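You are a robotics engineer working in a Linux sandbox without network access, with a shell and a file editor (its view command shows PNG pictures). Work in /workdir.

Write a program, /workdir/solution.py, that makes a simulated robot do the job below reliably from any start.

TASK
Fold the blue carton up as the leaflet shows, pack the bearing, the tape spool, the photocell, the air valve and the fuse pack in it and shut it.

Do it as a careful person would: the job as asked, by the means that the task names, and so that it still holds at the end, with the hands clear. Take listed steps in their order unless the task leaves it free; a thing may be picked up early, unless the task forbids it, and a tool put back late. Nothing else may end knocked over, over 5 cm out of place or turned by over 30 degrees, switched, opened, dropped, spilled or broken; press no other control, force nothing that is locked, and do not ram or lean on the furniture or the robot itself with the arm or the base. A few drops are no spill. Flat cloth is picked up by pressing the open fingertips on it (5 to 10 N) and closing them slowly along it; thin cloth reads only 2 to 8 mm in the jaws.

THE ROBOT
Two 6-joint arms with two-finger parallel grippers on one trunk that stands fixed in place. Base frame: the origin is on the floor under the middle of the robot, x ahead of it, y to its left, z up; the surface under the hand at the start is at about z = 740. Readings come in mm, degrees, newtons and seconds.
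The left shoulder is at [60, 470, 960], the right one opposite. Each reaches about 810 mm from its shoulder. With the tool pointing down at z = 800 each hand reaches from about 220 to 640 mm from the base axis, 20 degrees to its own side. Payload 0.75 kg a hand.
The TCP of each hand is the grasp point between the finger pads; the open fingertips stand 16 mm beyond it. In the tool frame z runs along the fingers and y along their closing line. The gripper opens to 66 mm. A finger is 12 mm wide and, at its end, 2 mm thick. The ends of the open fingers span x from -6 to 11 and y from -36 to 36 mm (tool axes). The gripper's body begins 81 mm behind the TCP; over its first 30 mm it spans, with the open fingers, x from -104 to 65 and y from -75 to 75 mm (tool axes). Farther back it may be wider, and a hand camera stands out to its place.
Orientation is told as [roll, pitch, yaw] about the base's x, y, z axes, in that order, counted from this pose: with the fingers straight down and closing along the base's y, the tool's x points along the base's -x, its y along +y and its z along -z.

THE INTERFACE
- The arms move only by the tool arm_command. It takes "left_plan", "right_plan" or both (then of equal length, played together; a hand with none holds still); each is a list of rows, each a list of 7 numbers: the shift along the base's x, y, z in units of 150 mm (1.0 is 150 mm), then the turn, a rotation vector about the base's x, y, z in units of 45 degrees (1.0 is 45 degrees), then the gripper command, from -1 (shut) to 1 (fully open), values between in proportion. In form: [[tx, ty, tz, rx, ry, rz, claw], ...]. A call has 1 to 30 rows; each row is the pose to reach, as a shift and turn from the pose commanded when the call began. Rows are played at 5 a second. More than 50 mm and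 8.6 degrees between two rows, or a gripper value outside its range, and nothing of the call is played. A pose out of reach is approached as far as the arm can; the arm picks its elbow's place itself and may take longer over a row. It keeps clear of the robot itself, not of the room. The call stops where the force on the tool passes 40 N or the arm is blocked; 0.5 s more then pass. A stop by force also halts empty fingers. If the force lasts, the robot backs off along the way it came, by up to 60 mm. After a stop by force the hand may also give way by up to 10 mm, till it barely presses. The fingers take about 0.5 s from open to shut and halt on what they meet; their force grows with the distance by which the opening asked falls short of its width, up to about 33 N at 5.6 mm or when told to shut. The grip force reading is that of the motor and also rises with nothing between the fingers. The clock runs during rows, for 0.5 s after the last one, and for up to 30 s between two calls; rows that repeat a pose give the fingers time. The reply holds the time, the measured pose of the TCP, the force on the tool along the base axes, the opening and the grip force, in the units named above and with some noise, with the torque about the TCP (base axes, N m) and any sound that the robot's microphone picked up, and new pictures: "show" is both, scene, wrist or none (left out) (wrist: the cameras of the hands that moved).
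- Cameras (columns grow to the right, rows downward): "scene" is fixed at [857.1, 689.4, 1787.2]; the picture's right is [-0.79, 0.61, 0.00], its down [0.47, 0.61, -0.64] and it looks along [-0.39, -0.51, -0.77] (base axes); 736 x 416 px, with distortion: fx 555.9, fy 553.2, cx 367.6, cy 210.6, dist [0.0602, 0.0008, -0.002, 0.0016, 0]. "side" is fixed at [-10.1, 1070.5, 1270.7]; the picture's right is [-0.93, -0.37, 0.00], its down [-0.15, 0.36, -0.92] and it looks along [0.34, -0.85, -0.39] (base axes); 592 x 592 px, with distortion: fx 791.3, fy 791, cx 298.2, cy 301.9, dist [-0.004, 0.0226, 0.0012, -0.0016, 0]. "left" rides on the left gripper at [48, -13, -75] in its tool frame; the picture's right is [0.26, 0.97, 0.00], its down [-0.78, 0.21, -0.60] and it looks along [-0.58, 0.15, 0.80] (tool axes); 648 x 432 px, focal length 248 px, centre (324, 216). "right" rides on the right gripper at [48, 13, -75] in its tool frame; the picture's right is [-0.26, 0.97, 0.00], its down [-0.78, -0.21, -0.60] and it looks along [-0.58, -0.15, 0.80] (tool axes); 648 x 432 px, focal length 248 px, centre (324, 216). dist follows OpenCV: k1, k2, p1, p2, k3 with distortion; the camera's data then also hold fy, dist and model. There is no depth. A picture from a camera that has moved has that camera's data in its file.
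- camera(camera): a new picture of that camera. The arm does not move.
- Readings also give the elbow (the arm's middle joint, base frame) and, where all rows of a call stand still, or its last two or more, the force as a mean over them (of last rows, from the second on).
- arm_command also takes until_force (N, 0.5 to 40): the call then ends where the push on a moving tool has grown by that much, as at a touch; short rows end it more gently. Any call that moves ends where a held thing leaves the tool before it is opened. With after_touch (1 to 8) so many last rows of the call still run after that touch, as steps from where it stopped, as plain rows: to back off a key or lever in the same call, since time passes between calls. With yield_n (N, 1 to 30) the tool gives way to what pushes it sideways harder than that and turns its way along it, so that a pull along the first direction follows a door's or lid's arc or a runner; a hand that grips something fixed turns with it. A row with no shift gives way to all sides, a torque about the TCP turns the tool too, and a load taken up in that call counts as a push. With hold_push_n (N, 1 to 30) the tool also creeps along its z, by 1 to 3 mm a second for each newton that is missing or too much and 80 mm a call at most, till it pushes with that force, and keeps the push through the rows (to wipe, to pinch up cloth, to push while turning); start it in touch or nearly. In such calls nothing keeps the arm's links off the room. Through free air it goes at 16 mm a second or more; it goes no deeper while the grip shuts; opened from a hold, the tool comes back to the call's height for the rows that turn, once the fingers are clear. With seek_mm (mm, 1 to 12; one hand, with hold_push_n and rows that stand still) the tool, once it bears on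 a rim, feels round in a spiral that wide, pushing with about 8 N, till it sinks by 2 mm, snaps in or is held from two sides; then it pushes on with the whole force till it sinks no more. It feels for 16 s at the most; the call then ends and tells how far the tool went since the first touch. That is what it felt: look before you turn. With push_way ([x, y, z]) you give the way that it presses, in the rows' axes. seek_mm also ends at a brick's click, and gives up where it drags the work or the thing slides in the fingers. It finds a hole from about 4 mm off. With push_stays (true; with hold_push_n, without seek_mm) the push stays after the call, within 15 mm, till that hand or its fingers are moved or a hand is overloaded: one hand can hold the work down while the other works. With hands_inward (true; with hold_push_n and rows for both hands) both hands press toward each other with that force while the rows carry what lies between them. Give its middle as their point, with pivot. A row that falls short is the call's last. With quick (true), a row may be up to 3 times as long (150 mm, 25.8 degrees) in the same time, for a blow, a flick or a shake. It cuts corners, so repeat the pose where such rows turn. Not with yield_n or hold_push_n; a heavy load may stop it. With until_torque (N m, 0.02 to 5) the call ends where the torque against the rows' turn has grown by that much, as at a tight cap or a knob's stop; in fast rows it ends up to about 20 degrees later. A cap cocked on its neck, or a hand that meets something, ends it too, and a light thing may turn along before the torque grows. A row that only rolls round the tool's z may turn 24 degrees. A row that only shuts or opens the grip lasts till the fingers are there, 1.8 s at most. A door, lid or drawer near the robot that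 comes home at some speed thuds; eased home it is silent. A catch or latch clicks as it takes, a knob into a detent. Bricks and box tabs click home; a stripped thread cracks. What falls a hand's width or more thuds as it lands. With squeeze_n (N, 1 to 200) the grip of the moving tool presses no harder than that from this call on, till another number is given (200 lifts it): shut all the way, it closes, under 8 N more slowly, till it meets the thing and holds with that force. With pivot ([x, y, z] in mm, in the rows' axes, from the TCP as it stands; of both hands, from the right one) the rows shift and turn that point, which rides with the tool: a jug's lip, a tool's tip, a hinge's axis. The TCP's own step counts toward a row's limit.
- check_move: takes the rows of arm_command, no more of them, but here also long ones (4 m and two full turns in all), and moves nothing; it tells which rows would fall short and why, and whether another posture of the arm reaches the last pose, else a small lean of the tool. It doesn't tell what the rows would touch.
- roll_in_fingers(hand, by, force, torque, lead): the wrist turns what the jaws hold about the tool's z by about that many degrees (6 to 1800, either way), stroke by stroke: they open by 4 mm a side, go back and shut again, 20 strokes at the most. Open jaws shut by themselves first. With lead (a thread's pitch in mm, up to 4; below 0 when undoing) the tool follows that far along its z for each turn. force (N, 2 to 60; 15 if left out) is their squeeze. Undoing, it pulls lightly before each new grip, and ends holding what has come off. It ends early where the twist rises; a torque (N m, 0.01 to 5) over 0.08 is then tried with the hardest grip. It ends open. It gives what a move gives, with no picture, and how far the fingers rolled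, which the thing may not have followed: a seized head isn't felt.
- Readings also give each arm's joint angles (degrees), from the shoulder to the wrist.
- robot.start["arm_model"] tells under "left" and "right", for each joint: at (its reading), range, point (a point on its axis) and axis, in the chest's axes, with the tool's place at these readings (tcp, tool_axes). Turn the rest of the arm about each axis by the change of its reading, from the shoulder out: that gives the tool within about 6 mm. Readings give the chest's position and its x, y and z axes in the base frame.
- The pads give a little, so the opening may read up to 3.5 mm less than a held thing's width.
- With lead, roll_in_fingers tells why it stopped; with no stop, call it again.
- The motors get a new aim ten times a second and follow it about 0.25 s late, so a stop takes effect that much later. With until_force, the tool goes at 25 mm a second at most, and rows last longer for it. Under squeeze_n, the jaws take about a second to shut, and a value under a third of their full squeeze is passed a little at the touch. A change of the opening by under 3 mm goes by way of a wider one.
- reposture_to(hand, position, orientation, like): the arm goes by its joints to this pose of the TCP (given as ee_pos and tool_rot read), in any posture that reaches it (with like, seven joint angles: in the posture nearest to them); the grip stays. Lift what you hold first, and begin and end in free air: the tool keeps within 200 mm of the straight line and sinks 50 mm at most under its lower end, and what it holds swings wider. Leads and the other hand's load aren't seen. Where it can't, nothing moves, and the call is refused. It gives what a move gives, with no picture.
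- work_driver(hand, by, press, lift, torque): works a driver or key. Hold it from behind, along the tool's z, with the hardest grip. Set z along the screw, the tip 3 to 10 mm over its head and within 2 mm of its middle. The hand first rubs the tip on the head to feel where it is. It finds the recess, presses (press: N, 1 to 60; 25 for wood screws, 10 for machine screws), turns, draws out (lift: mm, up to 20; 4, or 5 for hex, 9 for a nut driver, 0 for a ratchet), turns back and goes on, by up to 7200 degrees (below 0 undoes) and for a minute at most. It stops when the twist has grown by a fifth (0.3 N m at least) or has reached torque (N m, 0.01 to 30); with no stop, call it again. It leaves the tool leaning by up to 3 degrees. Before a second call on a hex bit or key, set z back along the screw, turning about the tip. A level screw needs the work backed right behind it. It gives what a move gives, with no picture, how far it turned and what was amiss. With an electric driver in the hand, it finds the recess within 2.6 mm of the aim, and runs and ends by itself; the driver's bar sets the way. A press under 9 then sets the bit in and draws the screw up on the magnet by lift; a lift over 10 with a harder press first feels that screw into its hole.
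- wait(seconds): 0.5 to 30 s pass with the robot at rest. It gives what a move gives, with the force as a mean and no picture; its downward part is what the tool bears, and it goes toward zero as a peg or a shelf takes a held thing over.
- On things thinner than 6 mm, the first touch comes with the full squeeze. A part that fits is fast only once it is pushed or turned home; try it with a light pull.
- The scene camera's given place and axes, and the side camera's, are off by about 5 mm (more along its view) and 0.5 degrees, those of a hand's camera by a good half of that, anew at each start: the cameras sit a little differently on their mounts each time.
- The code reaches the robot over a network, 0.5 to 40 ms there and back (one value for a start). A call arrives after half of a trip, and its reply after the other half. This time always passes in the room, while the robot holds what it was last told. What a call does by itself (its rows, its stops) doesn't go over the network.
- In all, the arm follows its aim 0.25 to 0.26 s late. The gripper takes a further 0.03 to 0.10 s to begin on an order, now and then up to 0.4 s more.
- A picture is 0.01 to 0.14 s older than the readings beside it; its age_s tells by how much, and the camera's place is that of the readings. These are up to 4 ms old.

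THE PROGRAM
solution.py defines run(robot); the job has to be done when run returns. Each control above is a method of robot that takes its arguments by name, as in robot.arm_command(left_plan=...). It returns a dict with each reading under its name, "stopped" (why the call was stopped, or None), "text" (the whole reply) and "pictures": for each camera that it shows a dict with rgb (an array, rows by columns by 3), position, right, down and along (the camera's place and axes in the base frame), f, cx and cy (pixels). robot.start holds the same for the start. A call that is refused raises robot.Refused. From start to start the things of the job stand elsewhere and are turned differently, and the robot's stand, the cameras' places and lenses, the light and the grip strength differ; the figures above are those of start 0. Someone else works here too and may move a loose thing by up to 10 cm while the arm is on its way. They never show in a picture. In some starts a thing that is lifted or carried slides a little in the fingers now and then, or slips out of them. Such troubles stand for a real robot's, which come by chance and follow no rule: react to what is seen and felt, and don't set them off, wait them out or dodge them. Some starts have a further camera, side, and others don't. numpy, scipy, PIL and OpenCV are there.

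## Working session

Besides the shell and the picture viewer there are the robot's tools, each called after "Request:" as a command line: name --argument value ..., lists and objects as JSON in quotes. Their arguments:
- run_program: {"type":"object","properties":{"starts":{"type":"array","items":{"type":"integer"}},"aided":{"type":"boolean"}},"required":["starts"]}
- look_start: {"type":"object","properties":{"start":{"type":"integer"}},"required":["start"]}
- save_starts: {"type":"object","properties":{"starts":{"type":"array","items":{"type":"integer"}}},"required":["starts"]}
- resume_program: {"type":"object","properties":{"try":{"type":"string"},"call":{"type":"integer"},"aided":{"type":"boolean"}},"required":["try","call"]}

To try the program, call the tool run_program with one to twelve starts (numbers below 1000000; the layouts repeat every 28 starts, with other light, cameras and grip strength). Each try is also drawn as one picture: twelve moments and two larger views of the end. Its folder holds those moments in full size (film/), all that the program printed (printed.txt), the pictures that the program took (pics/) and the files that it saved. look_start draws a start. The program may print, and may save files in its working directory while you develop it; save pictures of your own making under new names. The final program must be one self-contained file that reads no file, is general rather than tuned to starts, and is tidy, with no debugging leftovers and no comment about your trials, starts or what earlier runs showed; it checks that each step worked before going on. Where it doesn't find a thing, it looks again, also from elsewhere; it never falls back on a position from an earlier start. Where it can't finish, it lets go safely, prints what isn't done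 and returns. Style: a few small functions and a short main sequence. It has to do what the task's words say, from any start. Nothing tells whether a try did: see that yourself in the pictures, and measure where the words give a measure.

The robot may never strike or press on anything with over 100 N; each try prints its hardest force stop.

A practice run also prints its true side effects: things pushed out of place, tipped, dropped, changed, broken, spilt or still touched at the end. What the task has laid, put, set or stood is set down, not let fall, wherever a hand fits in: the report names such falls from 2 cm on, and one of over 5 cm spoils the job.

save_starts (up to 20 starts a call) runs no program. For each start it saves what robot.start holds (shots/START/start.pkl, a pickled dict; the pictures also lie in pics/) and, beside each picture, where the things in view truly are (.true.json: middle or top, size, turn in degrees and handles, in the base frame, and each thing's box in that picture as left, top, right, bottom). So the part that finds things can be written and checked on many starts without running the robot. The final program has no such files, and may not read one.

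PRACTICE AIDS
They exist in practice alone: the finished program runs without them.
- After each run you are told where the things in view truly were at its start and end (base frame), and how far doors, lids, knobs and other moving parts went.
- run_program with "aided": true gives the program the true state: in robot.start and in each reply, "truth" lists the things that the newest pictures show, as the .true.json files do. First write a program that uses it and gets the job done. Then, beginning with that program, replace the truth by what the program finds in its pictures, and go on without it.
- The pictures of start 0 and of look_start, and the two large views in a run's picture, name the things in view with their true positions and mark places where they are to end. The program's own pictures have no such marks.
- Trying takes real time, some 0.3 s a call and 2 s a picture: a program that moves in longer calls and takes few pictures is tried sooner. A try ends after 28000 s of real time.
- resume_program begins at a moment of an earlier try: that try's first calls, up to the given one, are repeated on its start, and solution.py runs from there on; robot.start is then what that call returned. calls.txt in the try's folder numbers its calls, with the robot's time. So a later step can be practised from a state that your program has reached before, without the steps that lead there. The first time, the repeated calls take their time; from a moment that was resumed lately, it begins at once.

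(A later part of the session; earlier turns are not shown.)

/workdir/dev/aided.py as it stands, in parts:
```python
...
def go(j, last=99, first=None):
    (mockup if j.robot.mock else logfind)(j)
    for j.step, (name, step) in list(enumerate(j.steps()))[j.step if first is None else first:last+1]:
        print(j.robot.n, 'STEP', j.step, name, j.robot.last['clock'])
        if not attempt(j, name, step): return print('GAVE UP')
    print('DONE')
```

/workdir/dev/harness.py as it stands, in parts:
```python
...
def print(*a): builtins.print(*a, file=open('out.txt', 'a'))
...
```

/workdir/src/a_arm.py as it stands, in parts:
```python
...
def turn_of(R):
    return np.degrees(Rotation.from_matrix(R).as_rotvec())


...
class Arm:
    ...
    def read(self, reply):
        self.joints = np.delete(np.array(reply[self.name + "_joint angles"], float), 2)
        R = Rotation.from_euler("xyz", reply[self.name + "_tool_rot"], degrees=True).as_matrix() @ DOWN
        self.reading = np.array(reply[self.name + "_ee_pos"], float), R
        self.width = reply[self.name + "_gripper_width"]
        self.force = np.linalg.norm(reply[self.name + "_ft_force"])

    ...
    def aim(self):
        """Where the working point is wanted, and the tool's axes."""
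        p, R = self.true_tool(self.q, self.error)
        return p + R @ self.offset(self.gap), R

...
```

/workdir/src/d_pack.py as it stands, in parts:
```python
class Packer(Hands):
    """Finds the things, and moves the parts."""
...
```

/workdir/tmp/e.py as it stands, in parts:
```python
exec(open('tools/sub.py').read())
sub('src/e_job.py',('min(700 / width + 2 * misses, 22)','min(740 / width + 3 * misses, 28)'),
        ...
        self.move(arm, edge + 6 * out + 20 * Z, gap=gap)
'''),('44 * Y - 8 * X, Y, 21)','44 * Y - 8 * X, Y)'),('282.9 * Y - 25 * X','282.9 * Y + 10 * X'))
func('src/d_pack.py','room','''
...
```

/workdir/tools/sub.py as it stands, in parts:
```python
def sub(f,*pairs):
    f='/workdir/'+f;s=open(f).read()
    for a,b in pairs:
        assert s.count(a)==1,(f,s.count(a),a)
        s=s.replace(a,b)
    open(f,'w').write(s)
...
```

```bash
cd /workdir && cat src/d_pack.py src/f_main.py
```

```text
class Packer(Hands):
    """Finds the things, and moves the parts."""

    def __init__(self, robot):
        super().__init__(robot)
        self.parts, self.surveys = parts(), 0

    def look_round(self):
        """Views of the table from several places of both hands, and from other places the next time."""
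        views, extra, shift = [], self.carton.top()[2] / 2, np.array([[0, 0, 0], [20, 50, 0], [-10, 20, 20]])[self.surveys % 3]
        self.surveys += 1
        for arm in self.arms:
            self.repose(arm, np.array([390, 220 * arm.side, TABLE + 260]))
        for p, lean, facing in (([400, 230, 250], 0 * X, X), ([500, 290, 230], 12 * X, X),
                                ([370, 290, 230], -18 * X, X), ([420, 200, 170 + extra], -8 * X - 20 * Y, -Y),
                                ([350, 150, 160 + extra], 10 * X + 10 * Y, X - Y)):
            for arm in self.arms:
                mirror = np.array([1, arm.side, 1])
                self.use(arm, DOWN)
                arm.fly((p + shift) * mirror + TABLE * Z, tool_axes(lean * mirror, facing * mirror), OPEN)
                arm.to()
            reply = self.play(free=True, show="wrist")
            views += [View(reply, arm) for arm in self.arms]
        return views

    def survey(self):
        """Find the carton and the parts afresh."""
        views = self.look_round()
        scene = View(self.robot.camera(camera="scene"))
        for i, arm in enumerate(self.arms):
            if arm.fingers is None:
                brightest = np.max([np.where(view.blue, 160, view.rgb.max(2)) for view in views[i::2]], 0)
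                arm.fingers, arm.error[13:16] = brightest < 0.55 * np.percentile(brightest, 80), camera_shift(views[i], brightest)
        self.place(find_carton(self.carton, [scene] + [view.true() for view in views[4:8]]))
        self.doubt[38:41, 38:41] += np.diag([15, 15, 3]) ** 2
        self.measure(views)
        if sum(self.fit(view, 0) for view in views) < 3:
            raise Failed("the carton is not to be seen")
        views, known = [scene] + [view.true() for view in views], [part for part in self.parts if part.packed]
        for part in self.parts:
            if not part.packed and part.find(views, known, (480, 0), (300, 620)):
                known.append(part)
        self.lost = False

    def let_go(self):
        """Set down what a hand still holds, and lift both hands clear."""
        for arm in self.arms:
            arm.halt()
        for arm in self.arms:
            with contextlib.suppress(Failed, self.robot.Refused):
                if arm.gap == 0 and 15 < arm.width < OPEN - 3:
                    arm.by(Z * (TABLE + 4 - arm.aim()[0][2]))
                    self.play(until_force=12)
            with contextlib.suppress(Failed, self.robot.Refused):
                arm.to(gap=min(OPEN, arm.width + 10), rows=2)
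                arm.by(15 * Z, gap=OPEN, rows=3)
                self.rise(arm, 120)
                self.play()
            arm.halt()

    def arm_for(self, part):
        return self.arms[int(part.where()[1] < 0)]

    def is_far(self, part):
        return np.linalg.norm(self.arm_for(part).outward(part.place)) > 590

    def spot(self, part):
        """Bring a hand over the part, wherever that lies by now, and return that arm."""
        for _ in range(4):
            arm, place = self.arm_for(part), part.place
            facing = unit(arm.outward(place))
            if not part.round:
                facing = arc(X, Y, part.yaw) * np.sign(arc(X, Y, part.yaw) @ facing)
            R = tool_axes(arm.lean_for(place), facing)
            self.hover(arm, self.local(place - 70 * R[:, 2]), R)
            if not part.find([self.view(arm).true()], self.parts, place):
                break
            askew = 0 if part.round else abs(np.cross(facing, arc(X, Y, part.yaw))[2])
            if np.linalg.norm(part.place - place) < 8 and askew < 0.08:
                return arm
        raise Failed(f"the {part.name} is not to be seen")

    def pick(self, arm, part, R):
        gap = min(OPEN, part.width + 18)
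        low = 3.5 + abs(R[2, 1]) * gap / 2
        self.use(arm, R)
        arm.to(part.place + (low + 24) * Z, R, gap)
        arm.to(part.place + low * Z, step=10)
        arm.to()
        arm.to(gap=0, rows=3)
        self.play()
        self.check_grip(arm, part)
        return low

    def check_grip(self, arm, part):
        if arm.width < 12:
            raise Failed(f"the {part.name} is not in the fingers")

    def put(self, arm, part, p, R):
        """Set the part down at p, and draw the open hand back."""
        self.move(arm, p + 45 * Z)
        self.play()
        p = p + (arm.aim()[0] - arm.tip()) * [1, 1, 0] @ self.axes
        self.move(arm, p + 12 * Z)
        self.move(arm, p, rows=2)
        self.play()
        self.check_grip(arm, part)
        arm.to(gap=min(OPEN, arm.width + 8))
        arm.to(rows=2)
        arm.to(self.at(p) - 75 * R[:, 2], step=15)
        arm.to(gap=OPEN, rows=2)
        return self.view(arm).true()

    def work_pose(self, forward=0):
        """Where both hands reach the carton, or so much toward its front from there."""
        return np.array([401, self.front.side * (10 + forward), 180 * round(self.pose[2] / 180)])

    def room(self, places):
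        """How far places are from the blank on its way to the work pose, and from where the raised lid hinders a hand."""
        card = np.insert(np.argwhere(self.carton.labels.T >= 0)[::50] - 350, 2, 0, 1)
        way = posed(card, np.linspace(self.pose, self.work_pose(), 6))
        from_lid = np.linalg.norm(places[..., :2] - self.work_pose(-95)[:2], axis=-1) - 180
        return np.min([from_lid] + [KDTree(points).query(places)[0] - 5 * i for i, points in enumerate(way)], 0)

    def set_aside(self, arm, part):
        """Move the part under this hand to the nearest free place that is easy to reach."""
        places = grid(range(330, 510, 15), arm.side * np.arange(250, 480, 15), [TABLE]).reshape(-1, 3)
        cost = np.linalg.norm(places - part.place, axis=1) + 2000 * (self.room(places) < part.length / 2 + 15)
        for other in self.parts:
            if other is not part:
                cost += 20 * np.maximum(0, 100 - np.linalg.norm(places - other.where(), axis=1))
        low = self.pick(arm, part, arm.aim()[1])
        swing = turn(-1.5 * arm.side * np.linalg.norm(arm.lean_for(part.place)) * Z)
        p, R = self.local(places[cost.argmin()] + low * Z), swing @ arm.aim()[1]
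        self.hover(arm, p + 45 * Z, R, 0, bow=0)
        if not part.find([self.put(arm, part, p, R)], self.parts, self.at(p)):
            raise Failed(f"the {part.name} is not where it was put")

    def clear_room(self):
        for part in sorted(self.parts, key=lambda part: -self.room(part.where())):
            if self.room(part.place) < part.length / 2 or self.is_far(part):
                self.set_aside(self.spot(part), part)

    def pack(self, part):
        self.park(self.other(self.arm_for(part)))
        arm = self.spot(part)
        if self.is_far(part):
            self.set_aside(arm, part)
            arm = self.spot(part)
        x, y, yaw = part.slot
        p, facing = np.array([x, 4 + y * self.front.side, 6.5]), unit(-arm.aim()[1][:, 0] * [1, 1, 0])
        lean = np.interp(np.linalg.norm(arm.outward(self.at(p))), [560, 600, 655], [0, 16, 30])
        sense = 1 if np.linalg.norm(arm.outward(part.place)) > 440 else -1
        self.pick(arm, part, tool_axes(sense * lean * facing, facing))
        facing = arc(-X, self.inward(arm), yaw)
        R = self.tool(lean * facing, sense * facing)
        self.hover(arm, p + 68 * Z, R, 0, bow=0)
        self.look(self.other(arm), arm, moved=6)
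        self.check_grip(arm, part)
        view = self.put(arm, part, p, R)
        if sample(view.blue, view.project(self.at(p) + grid(range(-12, 13, 3), range(-12, 13, 3), [15]))).mean() > 0.8:
            raise Failed(f"the {part.name} is not in the carton")
        part.place, part.packed = self.at(p * [1, 1, 0]), True


def attempt(job, name, step):
    """Try a step a few times. After a failure or a stop, let go and look at everything again."""
    for _ in range(TRIES):
        try:
            if job.lost:
                job.survey()
            step()
            return True
        except (Failed, job.robot.Refused) as why:
            print(f"Could not {name}: {why}")
            job.lost = True
        finally:
            if job.lost:
                job.let_go()
    return False


def run(robot):
    job = Job(robot)
    steps = job.steps()
    while steps and attempt(job, *steps[0]):
        steps.pop(0)
    print("Not done: " + ", ".join(name for name, _ in steps) if steps else "The carton is packed and shut.")
```

```bash
cd /workdir && cat src/e_job.py
```

```text
def on_lid(wall, lid, along_lid, flap=0, along_flap=0):
    """A point on the outside of the lid or its flap, with the creases at these angles."""
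    return (81.6 * Y + 1.5 * Z + 48.1 * arc(Y, Z, wall) + along_lid * arc(Y, Z, wall + lid)
            + along_flap * arc(Y, Z, wall + lid + flap) + 1.5 * arc(Y, Z, wall + lid + flap - 90))


def lid_tip(wall, lid):
    """Where a fingertip lies behind the end of the lid."""
    return on_lid(wall, lid, 154) + Z - 18 * arc(Y, Z, max(wall + lid, 48))


class Job(Packer):
    """The folding. Each step looks first and does what is still missing, so it can be repeated."""

    def slide(self, goal):
        """Cage the flat blank between two fingertips in opposite notches, and move it."""
        self.clear_room()
        pairs = [{self.front: np.array([98.0 * sign, -142, 0]), self.back: np.array([-110.0 * sign, 141, 0])}
                 for sign in (1, -1)]
        notches = min(pairs, key=lambda pair: max(arm.strain(self.at(p)) for arm, p in pair.items()))
        for arm, p in notches.items():
            self.hover(arm, p + 80 * Z, arm.trailing(self.at(p)), bow=0)
        self.look(*self.arms, moved=4)
        for arm, p in notches.items():
            self.move(arm, p * [1.15, 1.07, 0] + 20 * Z, gap=0, rows=4)
        for arm, height in self.touch({arm: p * [1.15, 1.07, 0] + Z for arm, p in notches.items()}).items():
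            notches[arm][2] = height
        for pose in np.linspace(self.pose, goal, int(abs(goal - self.pose) @ [1, 1, 3] / 12) + 2):
            self.place(pose)
            for arm, p in notches.items():
                way = unit(p - self.local(arm.aim()[0]))
                self.move(arm, p, 2 * way - unit(p) - 3 * Z, R=arm.trailing(self.at(p)), step=12)
        self.play()
        for arm, p in notches.items():
            arm.to(arm.tip(), push=0 * Z)
            self.move(arm, 1.1 * p + 30 * Z)
            self.move(arm, p + 80 * Z, gap=OPEN)
        self.look(*self.arms, moved=8)

    def pull(self, goal):
        """Move the carton by its near side, once that stands."""
        arm, p = self.front, 97 * X - 20 * Y + 25 * Z
        self.park(self.back)
        self.play(free=True)
        self.hover(arm, p, self.tool(15 * Y, Y), 40)
        arm.to(gap=0, rows=3)
        self.play()
        self.place(goal)
        self.move(arm, p, R=self.tool(15 * Y, Y), step=12)
        arm.to(rows=2)
        arm.to(gap=OPEN, rows=3)
        self.rise(arm, 110)
        self.look(arm, moved=8)

    def centre(self, forward=0):
        """Bring the carton to where both hands reach it."""
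        for _ in range(4):
            if (abs(self.pose - self.work_pose(forward)) < [8, 16, 3.5]).all():
                return
            (self.slide if self.carton["near side"] < 60 else self.pull)(self.work_pose(forward))
        raise Failed("the carton does not come along")

    def sweep(self, arm, hinge, out, width, start, top, misses):
        """Turn a panel up with one fingertip, which bites on its cut edge and then rolls round it."""
        edge, slack, bite = hinge + width * out + Z, 0 * Z, min(740 / width + 3 * misses, 28) * (start < 40)
        gap = min(OPEN, 11 / abs(arm.aim()[1][2, 1]))
        self.move(self.other(arm), push=-max(16, bite) * Z)
        self.move(arm, edge + 6 * out + 20 * Z, gap=gap)
        if bite:
            edge[2] = self.touch({arm: edge + 6 * out})[arm]
            if edge[2] < -0.5 and misses % 2:  # beyond the table's rim, which may keep the fingertip off the card
                edge[2] = 4
            self.shove(arm, edge, -7 * Z - bite * out, rows=4)
            self.shove(arm, edge, -2 * Z - bite * out, rows=4)
            self.play()
            slack = self.local(arm.tip()) - edge

        def tip(angle):
            return (edge + slack * max(0, 1 - angle / 90) + width * (arc(out, Z, angle) - out)
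                    + np.interp(angle, [50, 90], [0, 1]) * (1.5 * arc(out, Z, angle - 90) - 4 * arc(out, Z, angle)))
        for angle in [*range(0, 24, 4), *np.linspace(24, top, (top - 24) // 7 + 1)][0 if bite else 6:]:
            biting = np.interp(angle, [45, 85, 110], [bite, -2, 0])
            self.shove(arm, tip(angle), 220 / width * min(1, angle / 13) * arc(Z, -out, min(angle, 155))
                       - biting * arc(out, Z, angle), gap=np.interp(angle, [50, 100], [gap, 30]))
        self.peek()
        for force in range(12, 33, 4):
            if top > 150 and arm.force < 34 and self.local(arm.tip())[2] > edge[2] + 13:
                self.move(arm, push=force * arc(Z, -out, 160), rows=2)
                self.peek()
        self.move(arm, push=-biting / 2 * arc(out, Z, top))
        for angle in (0.8 * top, 0.65 * top, 0.5 * top):
            self.shove(arm, tip(angle), 0 * Z)
        self.move(arm, tip(0.5 * top) + 10 * out)

    def fold(self, arm, name, hinge, out, width, R, top, wanted):
        """Pry a panel up and bend it over, until it springs back no farther than to the angle wanted."""
        for tries in range(8):
            self.hover(arm, hinge + (width + 6) * out + 72 * Z, R, out=out)
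            self.look(arm, moved=3)
            angle = self.carton[name]
            if angle >= wanted:
                return
            self.sweep(arm, hinge, out, width, angle, *((top, 0) if angle > 8 else (45, tries)))
            self.carton[name] = wanted if angle > 8 else 12
        raise Failed(f"the {name} does not stay up")

    def side_tool(self, arm, out):
        return self.tool(-8 * out + (22 if out[0] > 0 else 40) * self.inward(arm), self.inward(arm))

    def hold_base(self, arm):
        self.centre()
        if arm.push.any():
            return
        self.park(self.other(arm))
        self.play(free=True)
        if arm is self.front:
            self.hold(arm, 10 * Y - 10 * X, 42 * Y + 8 * X, Y)
        else:
            self.hold(arm, 40 * Y, -40 * Y, -Y)

    def fold_sides(self):
        for where, out in SIDES:
            self.hold_base(self.front)
            self.watched = [{where + " side": range(0, 109, 6)}, {where + " front ear": range(-60, 13, 6)},
                            {where + " back ear": range(-60, 13, 6)}]
            self.fold(self.back, where + " side", 96.5 * out + 40 * Y, out, 48.2, self.side_tool(self.back, out),
                      top=152, wanted=76)

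    def fold_ear(self, arm, where, out):
        end, name = -self.inward(arm), f"{where} {'front' if arm is self.front else 'back'} ear"
        self.watched = [{where + " side": range(54, 103, 8), name: range(-60, 115, 6)}]

        def tip(angle):
            return 97 * out + 78.3 * end + 46 * arc(end, -out, angle) + 3 * arc(out, end, angle) + 11 * Z
        for _ in range(4):
            self.hover(arm, tip(0) - 30 * out + 65 * Z, self.side_tool(arm, out), out=out)
            self.look(arm)
            if self.carton[name] > 70:
                return
            start = max(self.carton[name] - 35, -70)
            self.move(arm, tip(start) + 60 * Z)
            self.move(arm, tip(start))
            for angle in np.linspace(start, 163, int((163 - start) / 10)):
                self.move(arm, tip(angle), 1.5 * arc(-out, -end, angle), gap=np.interp(angle, [90, 130], [OPEN, 20]))
            self.play()
            for angle in np.linspace(163, 75, 6):
                self.move(arm, tip(angle), 0 * Z)
            self.carton[name] = 85
        raise Failed(f"the {name} does not stay in")

    def right_side(self, arm, where, out):
        """Push a side upright, or its ear would stand in the way of the front wall's top."""
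        self.watched = [{where + " side": range(60, 97, 4)}]
        for force in (2.5, 3.5, 5):
            if self.carton[where + " side"] > 87:
                return
            self.hover(arm, 135 * out - 30 * Y + 34 * Z, self.side_tool(arm, out), out=out)
            self.shove(arm, 97 * out - 30 * Y + 36 * Z, -force * out, step=10)
            self.peek()
            self.shove(arm, 120 * out - 30 * Y + 40 * Z, 0 * Z)
            self.hover(arm, 70 * out - 124 * Y + 76 * Z, self.side_tool(arm, out), out=out, bow=0)
            self.carton[where + " side"] = 90
            self.look(arm)

    def fold_ears(self, end):
        arm = getattr(self, end)
        for where, out in SIDES[::-1]:
            self.hold_base(self.other(arm))
            self.fold_ear(arm, where, out)
            if end == "front":
                self.right_side(arm, where, out)

    def wall_tool(self, lean):
        return self.tool(lean * Y - 4 * X, -X)

    def stroke(self, finger, *path):
        """Lead the inner or outer fingertip across the front wall by rows of y, z, lean, gap and push in y and z."""
        y, z, lean, gap = path[0]
        self.hover(self.front, np.array([-45, y, z]), self.wall_tool(lean), gap, finger)
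        for y, z, lean, gap, *push in path[1:]:
            self.shove(self.front, [-45, y, z], np.r_[0, push], R=self.wall_tool(lean), gap=gap, step=12, rows=2)

    def raise_wall(self):
        self.stroke(-Y, (-198, 6, 40, 66), (-179, 7, 40, 66, 2, 0), (-172, 27, 40, 66, 2, 1), (-160, 51, 40, 66, 2, 1),
                    (-140, 70, 40, 66, 2, 1), (-112, 82, 35, 40, 3, 1), (-76, 82, 30, 40, 3, 0),
                    (-125, 78, 30, 66, 0, 0), (-195, 85, 30, 66, 0, 0))
        self.carton["front wall"] = 48

    def roll_wall(self):
        """The inner finger tips the wall over the ears while the outer one keeps it upright. It presses close to the
        upper crease, or the inner crease would take all the bending, and then strokes the wall down."""
        self.stroke(Y, (-170, 62, 36, 0), (-124, 78, 44, 40, 1, 0), (-88, 80, 48, 66, 3, 0), (-66, 77, 48, 66, 6, -2),
                    (-48, 69, 46, 55, 5, -4), (-60, 61, 44, 33, 4, -5), (-65, 50, 42, 25, 4, -15), (-65, 50, 42, 25, 4, -15),
                    (-50, 54, 32, 40, 2, -4), (-44, 40, 20, 45, 0, -7), (-50, 26, 8, 37, -2, -6), (-57, 17, 0, 32, -3, -3),
                    (-58, 8, -10, 36, -3, 0))

    def latch_wall(self):
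        """One hand pinches the foot of the doubled wall and rocks the tabs into their slots. It eases off while the
        other hand presses them home."""
        front, back = self.front, self.back
        self.use(front, front.aim()[1])
        for lean in (-10, 0, -10, 0):
            self.move(front, [-45, -78, 8], -2 * Y, R=self.wall_tool(lean), gap=0, rows=4)
        self.peek()
        if 5 < front.width < 16:
            self.hold(back, np.array([68, -70, 48]), -32 * X - 14 * Y, -Y)
            for force in (22, 26, 30):
                self.move(back, push=-force * Z, rows=3)
                front.to(gap=0, push=0 * Z, rows=3)
                front.to(gap=10, rows=12)
                self.peek()
                if self.clicks:
                    break
            self.move(back, push=0 * Z)
            self.move(back, [85, -60, 80])
            self.move(back, [85, 60, 90], step=40)
            self.peek()
        front.to(gap=OPEN, push=0 * Z, rows=3)

    def look_from_front(self):
        self.hover(self.front, -120 * Y + 90 * Z, self.tool(8 * Y, Y))
        self.look(self.front)

    def fold_front(self):
        for tries in range(8):
            if self.clicks:
                self.watched = []
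                self.carton["front wall"] = self.carton["wall top"] = self.carton["inner wall"] = 90
                return self.look_from_front()
            self.hold_base(self.back)
            self.watched = [{"front wall": range(0, 61, 3), "wall top": [*range(0, 31, 5), 45, 85, 100]}]
            self.hover(self.front, -200 * Y + 80 * Z, self.wall_tool(22), out=-Y)
            self.look(self.front, moved=3)
            if 2 * self.carton["front wall"] + self.carton["wall top"] < 12:
                self.sweep(self.front, -131 * Y, -Y, 51.7, 0, 55, tries)
                self.carton["wall top"] = 12
            else:
                self.raise_wall()
                self.roll_wall()
                self.latch_wall()
        raise Failed("the tabs do not click home")

    def fold_lid_edges(self):
        self.park(self.back)
        self.hold(self.front, 205 * Y, 44 * Y - 8 * X, Y)
        for where, out in SIDES:
            self.watched = [{where + " wing": range(0, 121, 6)}]
            self.fold(self.back, where + " wing", 92 * out + 254 * Y, out, 39.4, self.tool(-8 * out - 33 * Y, -Y),
                      top=175, wanted=84)
        self.watched = [{"flap": range(0, 121, 6)}]
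        self.fold(self.back, "flap", 282.9 * Y + 10 * X, Y, 39.5, self.tool(16 * X - 15 * Y, -X), top=125, wanted=55)

    def raise_back(self):
        """Tip the lid up by the root of its flap, then get under it and stand the back wall up."""
        arm, R = self.back, self.tool(-45 * Y, -X)
        self.watched = [{"back wall": range(0, 57, 4), "lid": range(0, 16, 3)}]
        self.hold(self.front, -10 * Y, 30 * Y + 6 * X, -X)
        for _ in range(6):
            self.park(arm)
            self.look(arm)
            slope = self.carton["back wall"] + self.carton["lid"]
            if slope > 28:
                self.watched = []
                return
            self.hover(arm, 330 * Y + 75 * Z, R, out=Y, bow=0)
            if slope < 9:
                self.move(arm, 315 * Y + 5 * Z)
                for lid in np.linspace(0, 44, 8):
                    self.shove(arm, on_lid(0, lid, 153.2, 67, 4), arc(Z, -Y, lid) - 10 * arc(Y, Z, lid), rows=1 if lid else 6)
                self.shove(arm, lid_tip(0, 18) + 25 * Y + 20 * Z, 0 * Z)
                continue
            self.move(arm, lid_tip(0, slope) + 30 * Y, gap=0)
            for wall in np.linspace(0, 90, 14):
                push = 1.5 * arc(Z, -Y, wall + 25) - np.interp(wall, [10, 40], [5, 0]) * arc(Y, Z, wall + 15)
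                self.shove(arm, lid_tip(wall, min(30, slope + wall)), push, rows=1 if wall else 3, step=30)
            self.play()
            for wall in np.linspace(90, 20, 8):
                self.shove(arm, lid_tip(wall, 5 + wall / 4), 0 * Z, step=30)
            self.move(arm, 330 * Y + 75 * Z)
            self.carton["back wall"], self.carton["lid"] = 30, 13
        raise Failed("the back wall does not come up")

    def shut_lid(self):
        front, back = self.front, self.back
        self.park(back)
        self.look_from_front()
        self.hold(front, -80 * Y + 48 * Z - 60 * X, 52 * Y - 5 * X, Y, 9)
        self.hover(back, 325 * Y + 90 * Z, self.tool(-42 * Y, -X), 0, -Y)
        self.move(back, 20 * X + lid_tip(20, 10))
        for wall, lid in np.linspace((35, 14), (75, 45), 8):
            self.move(back, 20 * X + lid_tip(wall, lid), arc(Z, -Y, wall + lid), step=30)
        for wall, lid, r in np.linspace((80, 52, 130), (87, 64, 55), 6):
            self.move(back, 20 * X + on_lid(wall, lid, r), 150 / r * arc(Z, -Y, wall + lid), step=30)
        self.play()
        self.move(back, 20 * X + on_lid(88, 66, 42), R=self.tool(-17 * Y, -X))
        self.move(back, gap=OPEN, rows=5)
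        self.move(back, R=self.tool(-34 * Y, -X), rows=2)
        self.move(back, 20 * X + on_lid(88, 66, 53))
        self.peek()  # dev
        self.move(front, push=0 * Z)
        self.move(front, -110 * Y + 85 * Z - 60 * X)
        self.carton["back wall"], self.carton["lid"] = 88, 72
        self.hover(front, on_lid(88, 70, 153.2, 60, 20) - 25 * Y, self.tool(45 * Y, -X), 0)
        self.move(back, 20 * X + on_lid(88, 72, 55), R=self.tool(-30 * Y, -X), rows=2)
        self.watched = [{"back wall": range(70, 95, 4), "lid": range(45, 97, 3)}, {"flap": range(50, 101, 6)}]
        self.peek()  # dev
        for flap in range(60, 111, 10):
            self.move(front, on_lid(88, 72, 153.2, flap, 20), (flap - 60) / 6 * arc(Y, Z, 250 + flap))
        self.peek()  # dev
        for lid in range(74, 83, 2):
            self.move(front, on_lid(88, lid, 153.2, 182 - lid, 20))
            self.move(back, 20 * X + on_lid(88, lid, 55), R=self.tool((lid - 102) * Y, -X))
        self.peek()  # dev
        self.move(front, -95 * Y + 70 * Z, 0 * Z, rows=3)
        self.play()
        self.move(back, 20 * X + on_lid(90, 91, 55), -10 * Z, R=self.tool(-15 * Y, -X), rows=4)
        self.peek()  # dev
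        self.move(front, -95 * Y + 95 * Z)
        self.move(front, -55 * Y + 95 * Z)
        self.move(front, -55 * Y + 50 * Z, -8 * Z)
        self.play()
        self.rise(back, 120)
        self.play()
        self.carton["lid"], self.carton["flap"] = 93, 87
        self.park(back)
        self.park(front)
        self.look(front, moved=6)
        if self.carton["back wall"] + self.carton["lid"] < 176:
            raise Failed("the lid has sprung open")

    def steps(self):
        return ([("clear room for the blank", self.clear_room), ("bring the blank within reach", self.centre),
                 ("fold the sides up", self.fold_sides)]
                + [(f"fold the {end} ears in", functools.partial(self.fold_ears, end)) for end in ("back", "front")]
                + [("fold the front wall over them", self.fold_front),
                   ("pull the tray forward", lambda: self.centre(65)),
                   ("fold the lid's wings and flap", self.fold_lid_edges), ("fold the back wall up", self.raise_back)]
                + [(f"pack the {part.name}", functools.partial(self.pack, part)) for part in self.parts]
                + [("shut the lid", self.shut_lid)])
```

```bash
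cd /workdir && cat mk.sh mockall.sh sm.sh an.sh lg.sh o.sh; cat dev/aided.py dev/all.py; ls tools dev
```

```text
cd /workdir; if [ -n "$2" ]; then python3 tools/st.py $2 $3 > dev/state.py; echo "RESUME = 1" >> dev/state.py; else echo "RESUME = 0" > dev/state.py; fi
cat src/*.py dev/aided.py dev/state.py dev/$1.py dev/harness.py > solution.py; python3 tools/mock.py ${S:-3} 2>&1 | grep -v '\^^\|^Trace' | tail -14 | cut -c1-170
cd /workdir; seq 0 27 | xargs -P2 -I{} sh -c 'python3 tools/mock.py {} 2>&1 | sed "s/^/{} /" > tmp/mock{}.txt'; cat tmp/mock*.txt | python3 -c "
import sys,re,collections
D=collections.defaultdict(list)
for l in sys.stdin:
    n,r=l.strip().split(' ',1);m=re.match(r'(ok) \d+ calls (.*) s|(.*?) (\(\d+, .*)',r.strip())
    k,v=(m[1] or m[3],m[2] or m[4]) if m and 'FAILED' not in r else (r,'');D[k].append((v,n))
for k,v in D.items():
    G=collections.defaultdict(list)
    for a,n in v: G[a].append(n)
    print(k[:200],*(a.replace(' ','')+':'+(','.join(n) if len(n)<8 else f'x{len(n)}') for a,n in sorted(G.items())[:8]))
"
cd /workdir; for d in runs/$1_*; do echo "== $d"; grep "STEP\|^Could\|GAVE\|DONE\|Error\|^clock" $d/out.txt | awk '/STEP/{printf "%s@%s ",$3,$1;next}{print substr($0,1,130)}'; done; date
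cd /workdir; awk -v a=${3:-0} -v b=${4:-9999} '$1+0>=a && $1+0<=b && /=/ {s="";for(i=3;i<=NF;i++) if($i~/=/) s=s" "$i; printf "%s%s%s;", $1, substr($2,1,2), s} /STEP/ && $1+0>=a && $1+0<=b {print ""}' runs/$1_start$2/out.txt | grep .
cd /workdir; grep -v " fit \|look_round\|so far\|FIND" runs/$1_start$2/out.txt | awk -v a=${3:-0} -v b=${4:-9999} '{if ($1+0>0) n=$1+0; if (n>=a && n<=b) print}' | cut -c1-${5:-150} | sed 's/-0\([, ]\)/0\1/g'
sh /workdir/out.sh ${1:-70} | sed 's/[rl] -\?[0-9],[34][0-9],[0-9] e [-0-9,]* F [-0-9,]* w0\/[0-9]* \?//; s/-0\([, ]\)/0\1/g'

I = lambda v: ','.join(f'{x:.0f}' for x in v)
short = lambda n: ''.join(w[0] for w in n.split())
def tname(n): return 'blue carton '+n.replace('wing','lid wing').replace('flap','lid flap')
class DevJob(Job):
    step = 0
    def peek(s): s.play(show='none' if s.robot.mock else 'wrist')
    def true_angle(s, n):
        a, b = ('right', 'left') if s.front.side > 0 else ('left', 'right')
        return s.robot.T.get(tname(n.replace('near', a).replace('far', b)), {}).get('now', np.nan)
    def fit(s, view, moved):
        if s.robot.mock: return True
        ok = super().fit(view, moved); t = s.robot.T.get('blue carton')
        e = I(np.r_[s.pose[:2]-t['centre'][:2], wrap(s.pose[2]-t['yaw'])]) if t else ''
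        print(s.robot.n, 'FIT' if moved else 'fit', view.arm.name[0], 'ok' if ok else 'BAD', s.stats[:2], 'pose', I(s.pose), 'err', e, 'wob', I(s.stats[2][:3]), *(f'{short(n)} {s.carton[n]:.0f}/{s.true_angle(n):.0f}' for r in s.watched for n in r))
        return ok
_find = Part.find
def mockup(job):
    g = run.__globals__; T = job.robot.T
    class V:
        def __init__(s, r, arm=None): s.arm = arm
        def true(s): return s
        blue = np.zeros((9, 9)); rgb = np.ones((9, 9, 3))
        def project(s, p): return p[..., :2]
    def find(p, *a):
        if p.place is None: p.place, p.yaw = np.r_[T[p.name]['centre'][:2], TABLE], T[p.name]['yaw']
        elif (f := sys._getframe(1)).f_code.co_name == 'set_aside': p.place = np.r_[job.at(f.f_locals['p'])[:2], TABLE]
        return True
    def measure(s, views):
        for n in s.watched[0] if s.watched else ():
            if 'ear' not in n and s.carton[n] < 14: s.carton[n] += 7 if len(s.watched[0]) < 3 else 3
    import geo; x, y, a = geo.flatpose(T); a = np.degrees(a)
    g.update(View=V, camera_shift=lambda *a: 0*Z, find_carton=lambda *k: np.array([x, y, (a+90) % 360-90])); Part.find = find; Tracker.measure = measure
    def boom(s, why): raise SystemExit('FAILED '+str([(f.name,f.lineno) for f in traceback.extract_stack() if 'solution' in f.filename][4:-1])+why)
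    Failed.__init__ = boom
def logfind(job):
    def find(p, *a):
        ok = _find(p, *a); t = job.robot.T.get(p.name)
        print(job.robot.n, 'FIND', p.name, ok, f'{p.score:.2f}', *((I(p.place[:2]), *(('err', I((p.place-t['centre'])[:2]), 'yaw', I([wrap(2*(p.yaw-t['yaw']))/2*(not p.round)]), 'z', t['foot_top_z'], t['tilt']) if t else ())) if ok else ()))
        return ok
    Part.find = find
def go(j, last=99, first=None):
    (mockup if j.robot.mock else logfind)(j)
    for j.step, (name, step) in list(enumerate(j.steps()))[j.step if first is None else first:last+1]:
        print(j.robot.n, 'STEP', j.step, name, j.robot.last['clock'])
        if not attempt(j, name, step): return print('GAVE UP')
    print('DONE')
TRIES = 2
def main(j): go(j)
dev:
aided.py
all.py
base.py
bot.py
e1.py
e10.py
e11.py
e12.py
e13.py
e2.py
e3.py
e4.py
e5.py
e6.py
e7.py
e8.py
e9.py
f1.py
f2.py
f3.py
f4.py
f5.py
f6.py
f7.py
f8.py
f9.py
g1.py
h1.py
h2.py
h3.py
h4.py
harness.py
head3.py
i1.py
i2.py
i3.py
i4.py
i5.py
i6.py
kin.py
old_job.py
one.py
state.py
tail.py

tools:
ba.py
calfit.py
carve.py
ck.py
clr.py
crops.py
errm.py
evfind.py
evset.py
frc.py
fw.py
geo.py
jdump.py
jfit.py
ld.py
lib.py
lip.py
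mkset.py
mock.py
mont.py
nl.py
pry.py
pv.py
st.py
sub.py
trk.py
```

```bash
cd /workdir && cat tools/mock.py dev/harness.py tools/st.py; nproc; free -g
```

```text
import sys,os,pickle,traceback;sys.path[:0]=['/workdir/tools','/workdir/dev']
from kin import *
import geo,runpy
from scipy.optimize import nnls
def dist(A,B):
    D=(A[:,None]-B[None]).reshape(-1,3);w=nnls(np.vstack([D.T,np.full(len(D),1e4)]),[0,0,0,1e4])[0];return np.linalg.norm(w@D)
def check(q,g,n,seen):
    H={h:[P@fk(h,q[h])[1].T+fk(h,q[h])[0] for P in hand_parts(h,g[h])] for h in HANDS};m=[]
    for h in HANDS:
        for i,P in enumerate(H[h]):
            if P[:,0].min()<185 and (d:=dist(P,box((0,172),(-600,600),(790,833))))<10: m.append((f'{h} platform',d,i))
            if i>1 and P[:,2].min()<715: m.append((f'{h} table',0,i))
    for i,A in enumerate(H['left']):
        for j,B in enumerate(H['right']):
            if (A.min(0)<B.max(0)+12).all() and (B.min(0)<A.max(0)+12).all() and (d:=dist(A,B))<12: m.append(('hands',d,(i,j)))
    for k,d,i in m: seen[n,k]=min(seen.get((n,k),(99,)),(round(float(d)),i))
SEEN={}
def tag(): return '.'.join(f.name for f in traceback.extract_stack() if 'solution' in f.filename and f.name not in('run','main','go','attempt','play','call','arm_command','view','look','peek'))+(str([f.lineno for f in traceback.extract_stack() if f.name=='shut_lid'] or ''))
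class Mock:
    class Refused(Exception): pass
    def __init__(s,n):
        s.start=pickle.load(open(f'/workdir/shots/{n}/start.pkl','rb'));s.start['truth']=list(geo.truth(n).values())
        s.q={h:joints(s.start,h) for h in HANDS};s.g={h:66 for h in HANDS};s.t=0;s.n=0
    def rep(s):
        s.n+=1;r=dict(s.start,pictures={},text='clock'+' click'*('latch_wall.hold' in tag()),clock=round(s.t,1))
        for h in HANDS:
            p,R=fk(h,s.q[h]);r[h+'_ee_pos']=list(p);r[h+'_tool_rot']=list(R2rpy(R));r[h+'_joint angles']=list(np.insert(s.q[h],2,0));r[h+'_gripper_width']=s.g[h] or 30*any(f.name in('pack','set_aside') for f in traceback.extract_stack()) or 8*('latch' in tag())
        return r
    def arm_command(s,**k):
        n=len(k.get('left_plan') or k['right_plan']);tr={h:[(s.q[h],s.g[h])]*n for h in HANDS}
        for h in HANDS:
            if h+'_plan' in k:
                p,R=fk(h,s.q[h]);pp,RR=p,R;n=len(k[h+'_plan'])
                for i,w in enumerate(np.array(k[h+'_plan'])):
                    p1,R1=p+w[:3]*150,vr(w[3:6]*45)@R
                    assert np.linalg.norm(p1-pp)<=50 and np.linalg.norm(rv(R1@RR.T))<=8.6
                    q=ik(h,p1,R1,s.q[h]);pp,RR=p1,R1
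                    if abs(q-s.q[h]).max()>22 or q[2]<22: SEEN[tag(),h+' jump/q3']=(round(abs(q-s.q[h]).max()),round(q[2]))
                    m=np.minimum(q-[-175,-104,2,-175,-105,-175],[175,70,178,175,126,175]-q)*[1,3,1,1,1,1]
                    if m.min()<20: SEEN[tag(),h+' limit']=min(SEEN.get((tag(),h+' limit'),(99,)),(round(m.min()),list(map(int,q))))
                    s.q[h]=q;s.g[h]=(w[6]+1)*33;tr[h][i]=(q,s.g[h])
        seen=SEEN
        for i in range(n): check({h:tr[h][i][0] for h in HANDS},{h:tr[h][i][1] for h in HANDS},tag(),seen)
        s.t+=n*.2+.5;return s.rep()
    def reposture_to(s,hand,position,orientation,like):
        s.q[hand]=ik(hand,np.array(position),rpy2R(orientation));return s.rep()
    def wait(s,seconds): return s.rep()
    def camera(s,camera): s.n+=1;return s.start
os.makedirs(D:='/workdir/tmp/mock'+sys.argv[1],exist_ok=True);os.chdir(D);open('out.txt','w');m=Mock(int(sys.argv[1]));runpy.run_path('/workdir/solution.py')['run'](m);print('ok',m.n,'calls',round(m.t),'s');[print(' ',*k,v) for k,v in SEEN.items()]
import pickle, builtins, sys, base64, zlib, traceback
np.set_printoptions(precision=1, suppress=True, linewidth=200)
def print(*a): builtins.print(*a, file=open('out.txt', 'a'))
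class Spy:
    def __init__(s, robot):
        s.r = robot; s.start = robot.start; s.Refused = robot.Refused; s.n = 0; s.log = [dict(tag='start', r=robot.start, last=robot.start, n=-1)]; s.said = {}; s.job = None; s.last = robot.start
        s.mock = type(robot).__name__ == 'Mock'; s.T = {t['name']: t for t in robot.start.get('truth', [])}; s.verbose = True
    def call(s, name, kw):
        r = getattr(s.r, name)(**kw); s.n += 1; f = sys._getframe(2)
        while f.f_code.co_name in ('play', 'view', 'look', 'peek', '<lambda>', '<listcomp>'): f = f.f_back
        tag = f.f_code.co_name; j = s.job
        if name != 'camera': s.last = r
        for t in r.get('truth', []) or []: s.T[t['name']] = t
        s.log.append(dict(tag=tag, r=r, last=s.last, n=s.n, kw=kw, state=pickle.dumps(s.state())))
        o = []
        for t in r.get('truth', []) if r['pictures'] else []:
            k = ''.join(w[0] for w in t['name'][12:].split())
            if 'now' in t and abs(t['now']-s.said.get(k, 0)) > 1.2: s.said[k] = t['now']; o.append(f"{k}={t['now']:.0f}")
            if t['name'] == 'blue carton' and s.said.get(k) != (v := [int(x) for x in t['centre']+[t['yaw'], t['tilt']]]): s.said[k] = v; o.append(str(v))
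        for a in j.arms if s.verbose else ():
            if a.name+'_plan' in kw:
                a.read(r); C = j.axes.T; I = lambda v: ','.join(f'{x:.0f}' for x in v)
                o.insert(0, f"{a.name[0]} {I(C@(a.tip()-j.origin))} e {I(C@(a.tip()-a.aim()[0])) if not a.rows else ''} F {I(C@r[a.name+'_ft_force'])} w{a.width:.0f}/{r[a.name+'_gripper_force']:.0f}")
        if o: print(s.n, tag, *o)
        for l in r['text'].split('\n') if name != 'camera' else ():
            if not l.startswith(('clock','left_','right_','chest','stops so far','left joints allow','right joints allow')): print(s.n, '   !!', l[:250])
        return r
    def state(s):
        d = {k: v for k, v in s.job.__dict__.items() if k not in ('robot', 'arms', 'front', 'back', 'carton', 'parts')}
        return dict(parts=[(p.place, p.yaw) for p in s.job.parts], job=d, angles=s.job.carton.angles, arms=[a.__dict__ for a in s.job.arms], n=s.n, said=s.said, T=s.T)
    def restore(s):
        d = pickle.loads(zlib.decompress(base64.b64decode(STATE))); s.n, s.said, s.T = d['n'], d['said'], d['T']; s.job.__dict__.update(d['job']); s.job.carton.angles = d['angles']; s.job.place(s.job.pose)
        for p, e in zip(s.job.parts, d['parts']): p.place, p.yaw = e
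        for a, e in zip(s.job.arms, d['arms']):
            a.__dict__.update(e); a.rows = []
            if s.mock:
                Q = a.inverse(*a.sent); s.r.q[a.name] = Q[np.abs(Q-a.q).sum(1).argmin()]; s.r.g[a.name] = a.gap; s.r.n = s.n
            else: a.read(s.start)
    def arm_command(s, **kw): return s.call('arm_command', kw)
    def reposture_to(s, **kw): return s.call('reposture_to', kw)
    def camera(s, **kw): return s.call('camera', kw)
    def wait(s, **kw): return s.call('wait', kw)
def run(robot):
    spy = Spy(robot); spy.job = job = DevJob(spy)
    if RESUME: spy.restore()
    if spy.mock: STIFFNESS[:] *= 1000
    try: main(job)
    except Exception:
        print(traceback.format_exc()[-900:])
        if spy.mock: raise
    finally:
        print('clock', spy.last['clock']); pickle.dump(spy.log, open('log.pkl', 'wb'))
import pickle,sys,zlib,base64,glob,numpy as np
L=pickle.load(open(glob.glob(f'/workdir/runs/{sys.argv[1]}*/log.pkl')[0],'rb'));e=[e for e in L[1:] if e['n']==int(sys.argv[2])][0]
print('STATE =',base64.b64encode(zlib.compress(e['state'])))
2
               total        used        free      shared  buff/cache   available
Mem:               3           0           2           0           0           3
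Swap:              0           0           0
```

View /workdir/start0/pics/000_scene.png

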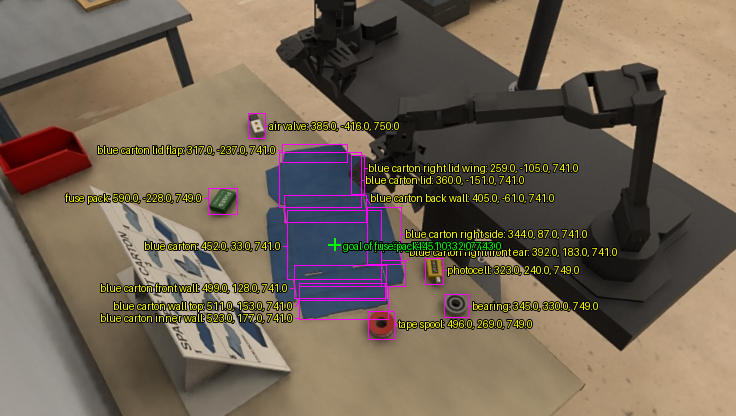

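```bash
cd /workdir && cat tools/sub.py && python3 - <<'E'
exec(open('tools/sub.py').read())
sub('src/e_job.py',("282.9 * Y + 10 * X","282.9 * Y - 25 * X"))
E
cat > dev/t1.py <<'E'
TRIES = 2
def main(j):
    old = j.pick
    def pick(arm, part, R):
        builtins.print(part.name, part.place, part.yaw, arm.q, turn_of(R@arm.aim()[1].T))
        r = old(arm, part, R); builtins.print('  ->', arm.q); return r
    j.pick = pick
    go(j)
E
S=26 sh mk.sh t1; python3 tools/mock.py 26 | head -20
```

```text
def sub(f,*pairs):
    f='/workdir/'+f;s=open(f).read()
    for a,b in pairs:
        assert s.count(a)==1,(f,s.count(a),a)
        s=s.replace(a,b)
    open(f,'w').write(s)
def func(f,name,new):
    import re
    f='/workdir/'+f;s=open(f).read();m=re.search(r'^( *)def '+name+r'\(.*\n(?:\1 .*\n|\n(?=\1 ))*',s,re.M);assert m,name
    open(f,'w').write(s[:m.start()]+new.lstrip('\n')+s[m.end():])
    go(j)
  File "/workdir/solution.py", line 1293, in go
    if not attempt(j, name, step): return print('GAVE UP')
  File "/workdir/solution.py", line 1238, in attempt
    job.let_go()
  File "/workdir/solution.py", line 776, in let_go
    self.play()
  File "/workdir/solution.py", line 252, in play
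    reply = self.robot.arm_command(**plans, show=show if last else "none", **options)
  File "/workdir/solution.py", line 1342, in arm_command
    def arm_command(s, **kw): return s.call('arm_command', kw)
  File "/workdir/solution.py", line 1317, in call
    s.log.append(dict(tag=tag, r=r, last=s.last, n=s.n, kw=kw, state=pickle.dumps(s.state())))
AttributeError: Can't get local object 'main.<locals>.pick'Traceback (most recent call last):
  File "/workdir/solution.py", line 1230, in attempt
    job.survey()
    ~~~~~~~~~~^^
  File "/workdir/solution.py", line 746, in survey
    views = self.look_round()
  File "/workdir/solution.py", line 731, in look_round
    self.repose(arm, np.array([390, 220 * arm.side, TABLE + 260]))
    ~~~~~~~~~~~^^^^^^^^^^^^^^^^^^^^^^^^^^^^^^^^^^^^^^^^^^^^^^^^^^^
  File "/workdir/solution.py", line 271, in repose
    arm.read(self.robot.reposture_to(hand=arm.name, position=p.tolist(), orientation=[0, 0, 0],
             ~~~~~~~~~~~~~~~~~~~~~~~^^^^^^^^^^^^^^^^^^^^^^^^^^^^^^^^^^^^^^^^^^^^^^^^^^^^^^^^^^^
                                     like=np.insert(arm.q, 2, 0).tolist()))
                                     ^^^^^^^^^^^^^^^^^^^^^^^^^^^^^^^^^^^^^
  File "/workdir/solution.py", line 1343, in reposture_to
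    def reposture_to(s, **kw): return s.call('reposture_to', kw)
                                      ~~~~~~^^^^^^^^^^^^^^^^^^^^
  File "/workdir/solution.py", line 1317, in call
    s.log.append(dict(tag=tag, r=r, last=s.last, n=s.n, kw=kw, state=pickle.dumps(s.state())))
                                                                     ~~~~~~~~~~~~^^^^^^^^^^^
AttributeError: Can't get local object 'main.<locals>.pick'

During handling of the above exception, another exception occurred:

Traceback (most recent call last):
  File "/workdir/tools/mock.py", line 49, in <module>
    os.makedirs(D:='/workdir/tmp/mock'+sys.argv[1],exist_ok=True);os.chdir(D);open('out.txt','w');m=Mock(int(sys.argv[1]));runpy.run_path('/workdir/solution.py')['run'](m);print('ok',m.n,'calls',round(m.t),'s');[print(' ',*k,v) for k,v in SEEN.items()]
                                                                                                                           ~~~~~~~~~~~~~~~~~~~~~~~~~~~~~~~~~~~~~~~~~~~~~^^^
  File "/workdir/solution.py", line 1350, in run
    try: main(job)
         ~~~~^^^^^
  File "/workdir/solution.py", line 1303, in main
    go(j)
    ~~^^^
  File "/workdir/solution.py", line 1293, in go
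    if not attempt(j, name, step): return print('GAVE UP')
           ~~~~~~~^^^^^^^^^^^^^^^
  File "/workdir/solution.py", line 1238, in attempt
    job.let_go()
    ~~~~~~~~~~^^
  File "/workdir/solution.py", line 776, in let_go
    self.play()
    ~~~~~~~~~^^
  File "/workdir/solution.py", line 252, in play
    reply = self.robot.arm_command(**plans, show=show if last else "none", **options)
  File "/workdir/solution.py", line 1342, in arm_command
    def arm_command(s, **kw): return s.call('arm_command', kw)
                                     ~~~~~~^^^^^^^^^^^^^^^^^^^
  File "/workdir/solution.py", line 1317, in call
    s.log.append(dict(tag=tag, r=r, last=s.last, n=s.n, kw=kw, state=pickle.dumps(s.state())))
                                                                     ~~~~~~~~~~~~^^^^^^^^^^^
AttributeError: Can't get local object 'main.<locals>.pick'
```

```bash
cd /workdir && cat > dev/t1.py <<'E'
TRIES = 2
def main(j):
    old = Packer.pick
    def pick(s, arm, part, R):
        builtins.print(part.name, part.place, part.yaw, arm.q, turn_of(R@arm.aim()[1].T))
        r = old(s, arm, part, R); builtins.print('  ->', arm.q); return r
    Packer.pick = pick
    go(j)
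E
S=26 sh mk.sh t1 >/dev/null; python3 tools/mock.py 26 | head -24
```

```text
tape spool [601.  71. 740.] -102.0 [36.6 51.4 58.2 -0.5 44.2  0.3] [0. 0. 0.]
  -> [36.5 65.9 41.  -0.4 46.9  0.3]
photocell [551. 229. 740.] 78.0 [ 26.5  47.8  60.    0.   72.2 -75.5] [0. 0. 0.]
  -> [ 26.5  53.9  61.7   0.   64.4 -75.5]
bearing [328. 162. 740.] -136.0 [ 49.   23.9 104.1   0.   52.    0. ] [0. 0. 0.]
  -> [ 49.   32.4 105.5   0.   42.2   0. ]
tape spool [495. 385. 740.] -102.0 [11.1 29.2 94.7  0.  56.1 -0. ] [ -5.2 -29.2  -0.1]
  -> [ 11.4  28.3 121.7 -65.7   0.7  65.7]
photocell [390. 400. 740.] 78.0 [ 11.3  13.1 122.1   0.   44.8  89.3] [-11.2   2.4  -0. ]
  -> [  5.   24.5 123.   19.9  35.5  66.5]
fuse pack [ 380. -460.  740.] 135.0 [  1.3  11.1 125.3   0.   43.6  46.3] [ 0. -0.  0.]
  -> [  1.3  22.  126.8   0.   31.2  46.3]
bearing [330. 475. 740.] -136.0 [ -1.1   4.1 135.8   0.   40.1   0. ] [-0.4 20.6  0. ]
  -> [ -1.1  26.6 121.9  -0.   52.1   0. ]
air valve [ 312. -373.  740.] 26.0 [ 21.1   4.1 135.8   0.   40.1  -4.9] [ 0. -0. -0.]
  -> [ 21.1  16.9 137.5   0.   25.6  -4.9]
ok 176 calls 504 s
  clear_room.set_aside.pick.pick left limit (12, [36, 65, 40, 0, 46, 0])
  centre.slide.touch right limit (7, [14, 67, 34, 0, 69, 0])
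  centre.slide left limit (14, [64, 65, 40, 0, 57, 0])
  fold_sides.fold.sweep.touch left limit (15, [32, 65, 47, 44, 58, -75])
  fold_sides.fold.sweep left limit (16, [32, 64, 48, 45, 57, -76])
  fold_lid_edges.fold.sweep.touch left limit (16, [40, 23, 136, 110, 21, -158])
  fold_lid_edges.fold.sweep left limit (17, [40, 23, 135, 109, 21, -157])
```

```bash
cd /workdir && python3 - <<'E'
exec(open('tools/sub.py').read())
sub('src/d_pack.py',("(part.place)) > 440 else","(part.place)) > 440 + 1.3 * lean else"))
E
sh mk.sh all >/dev/null; sh mockall.sh
```

```text
ok 447:25 448:17 454:20 457:12 458:0,10,6,7 459:8 461:3 463:2
fold_sides.fold.sweep.touch right limit (15,[32,65,47,44,58,-75]):x26
fold_lid_edges.fold.sweep.touch right limit (16,[40,23,136,110,21,-158]):x26
fold_lid_edges.fold.sweep right limit (17,[40,23,135,109,21,-157]):x26
pack.put right limit (14,[59,65,40,-22,63,67]):16,23,25 (16,[59,64,42,-23,62,-111]):x23
clear_room.set_aside.pick left limit (11,[23,66,43,-2,35,1]):23 (12,[36,65,40,0,46,0]):26 (14,[16,65,42,0,43,0]):4 (14,[33,65,40,0,50,0]):1 (17,[25,64,42,0,50,30]):13 (19,[16,63,42,0,59,0]):7
fold_sides.fold.sweep right limit (16,[32,64,48,44,57,-76]):2,22,24,9 (16,[32,64,48,45,57,-76]):11,15,18,19,27,4
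pack.pick left limit (15,[21,64,39,0,75,45]):25 (19,[25,63,41,0,74,0]):12
centre.slide.touch right limit (10,[26,66,36,0,66,-1]):23 (17,[47,64,41,0,61,-2]):9 (18,[28,63,41,0,66,-1]):2 (18,[32,63,42,0,62,-2]):22 (18,[39,64,41,0,65,-1]):15 (7,[14,67,34,0,69,0]):26
fold_sides.fold.sweep.touch left limit (15,[32,65,47,44,58,-75]):20,26
fold_lid_edges.fold.sweep.touch left limit (16,[40,23,136,110,21,-158]):20,26
fold_lid_edges.fold.sweep left limit (17,[40,23,135,109,21,-157]):20,26
pack.put left limit (18,[59,63,46,-27,51,-121]):26 (19,[59,63,46,-27,51,-121]):20
clear_room.set_aside.pick right limit (20,[22,63,42,0,56,-50]):24
centre.slide left limit (14,[64,65,40,0,57,0]):26
fold_sides.fold.sweep left limit (16,[32,64,48,45,57,-76]):26
centre.slide right limit (20,[48,63,42,0,60,-1]):9
```

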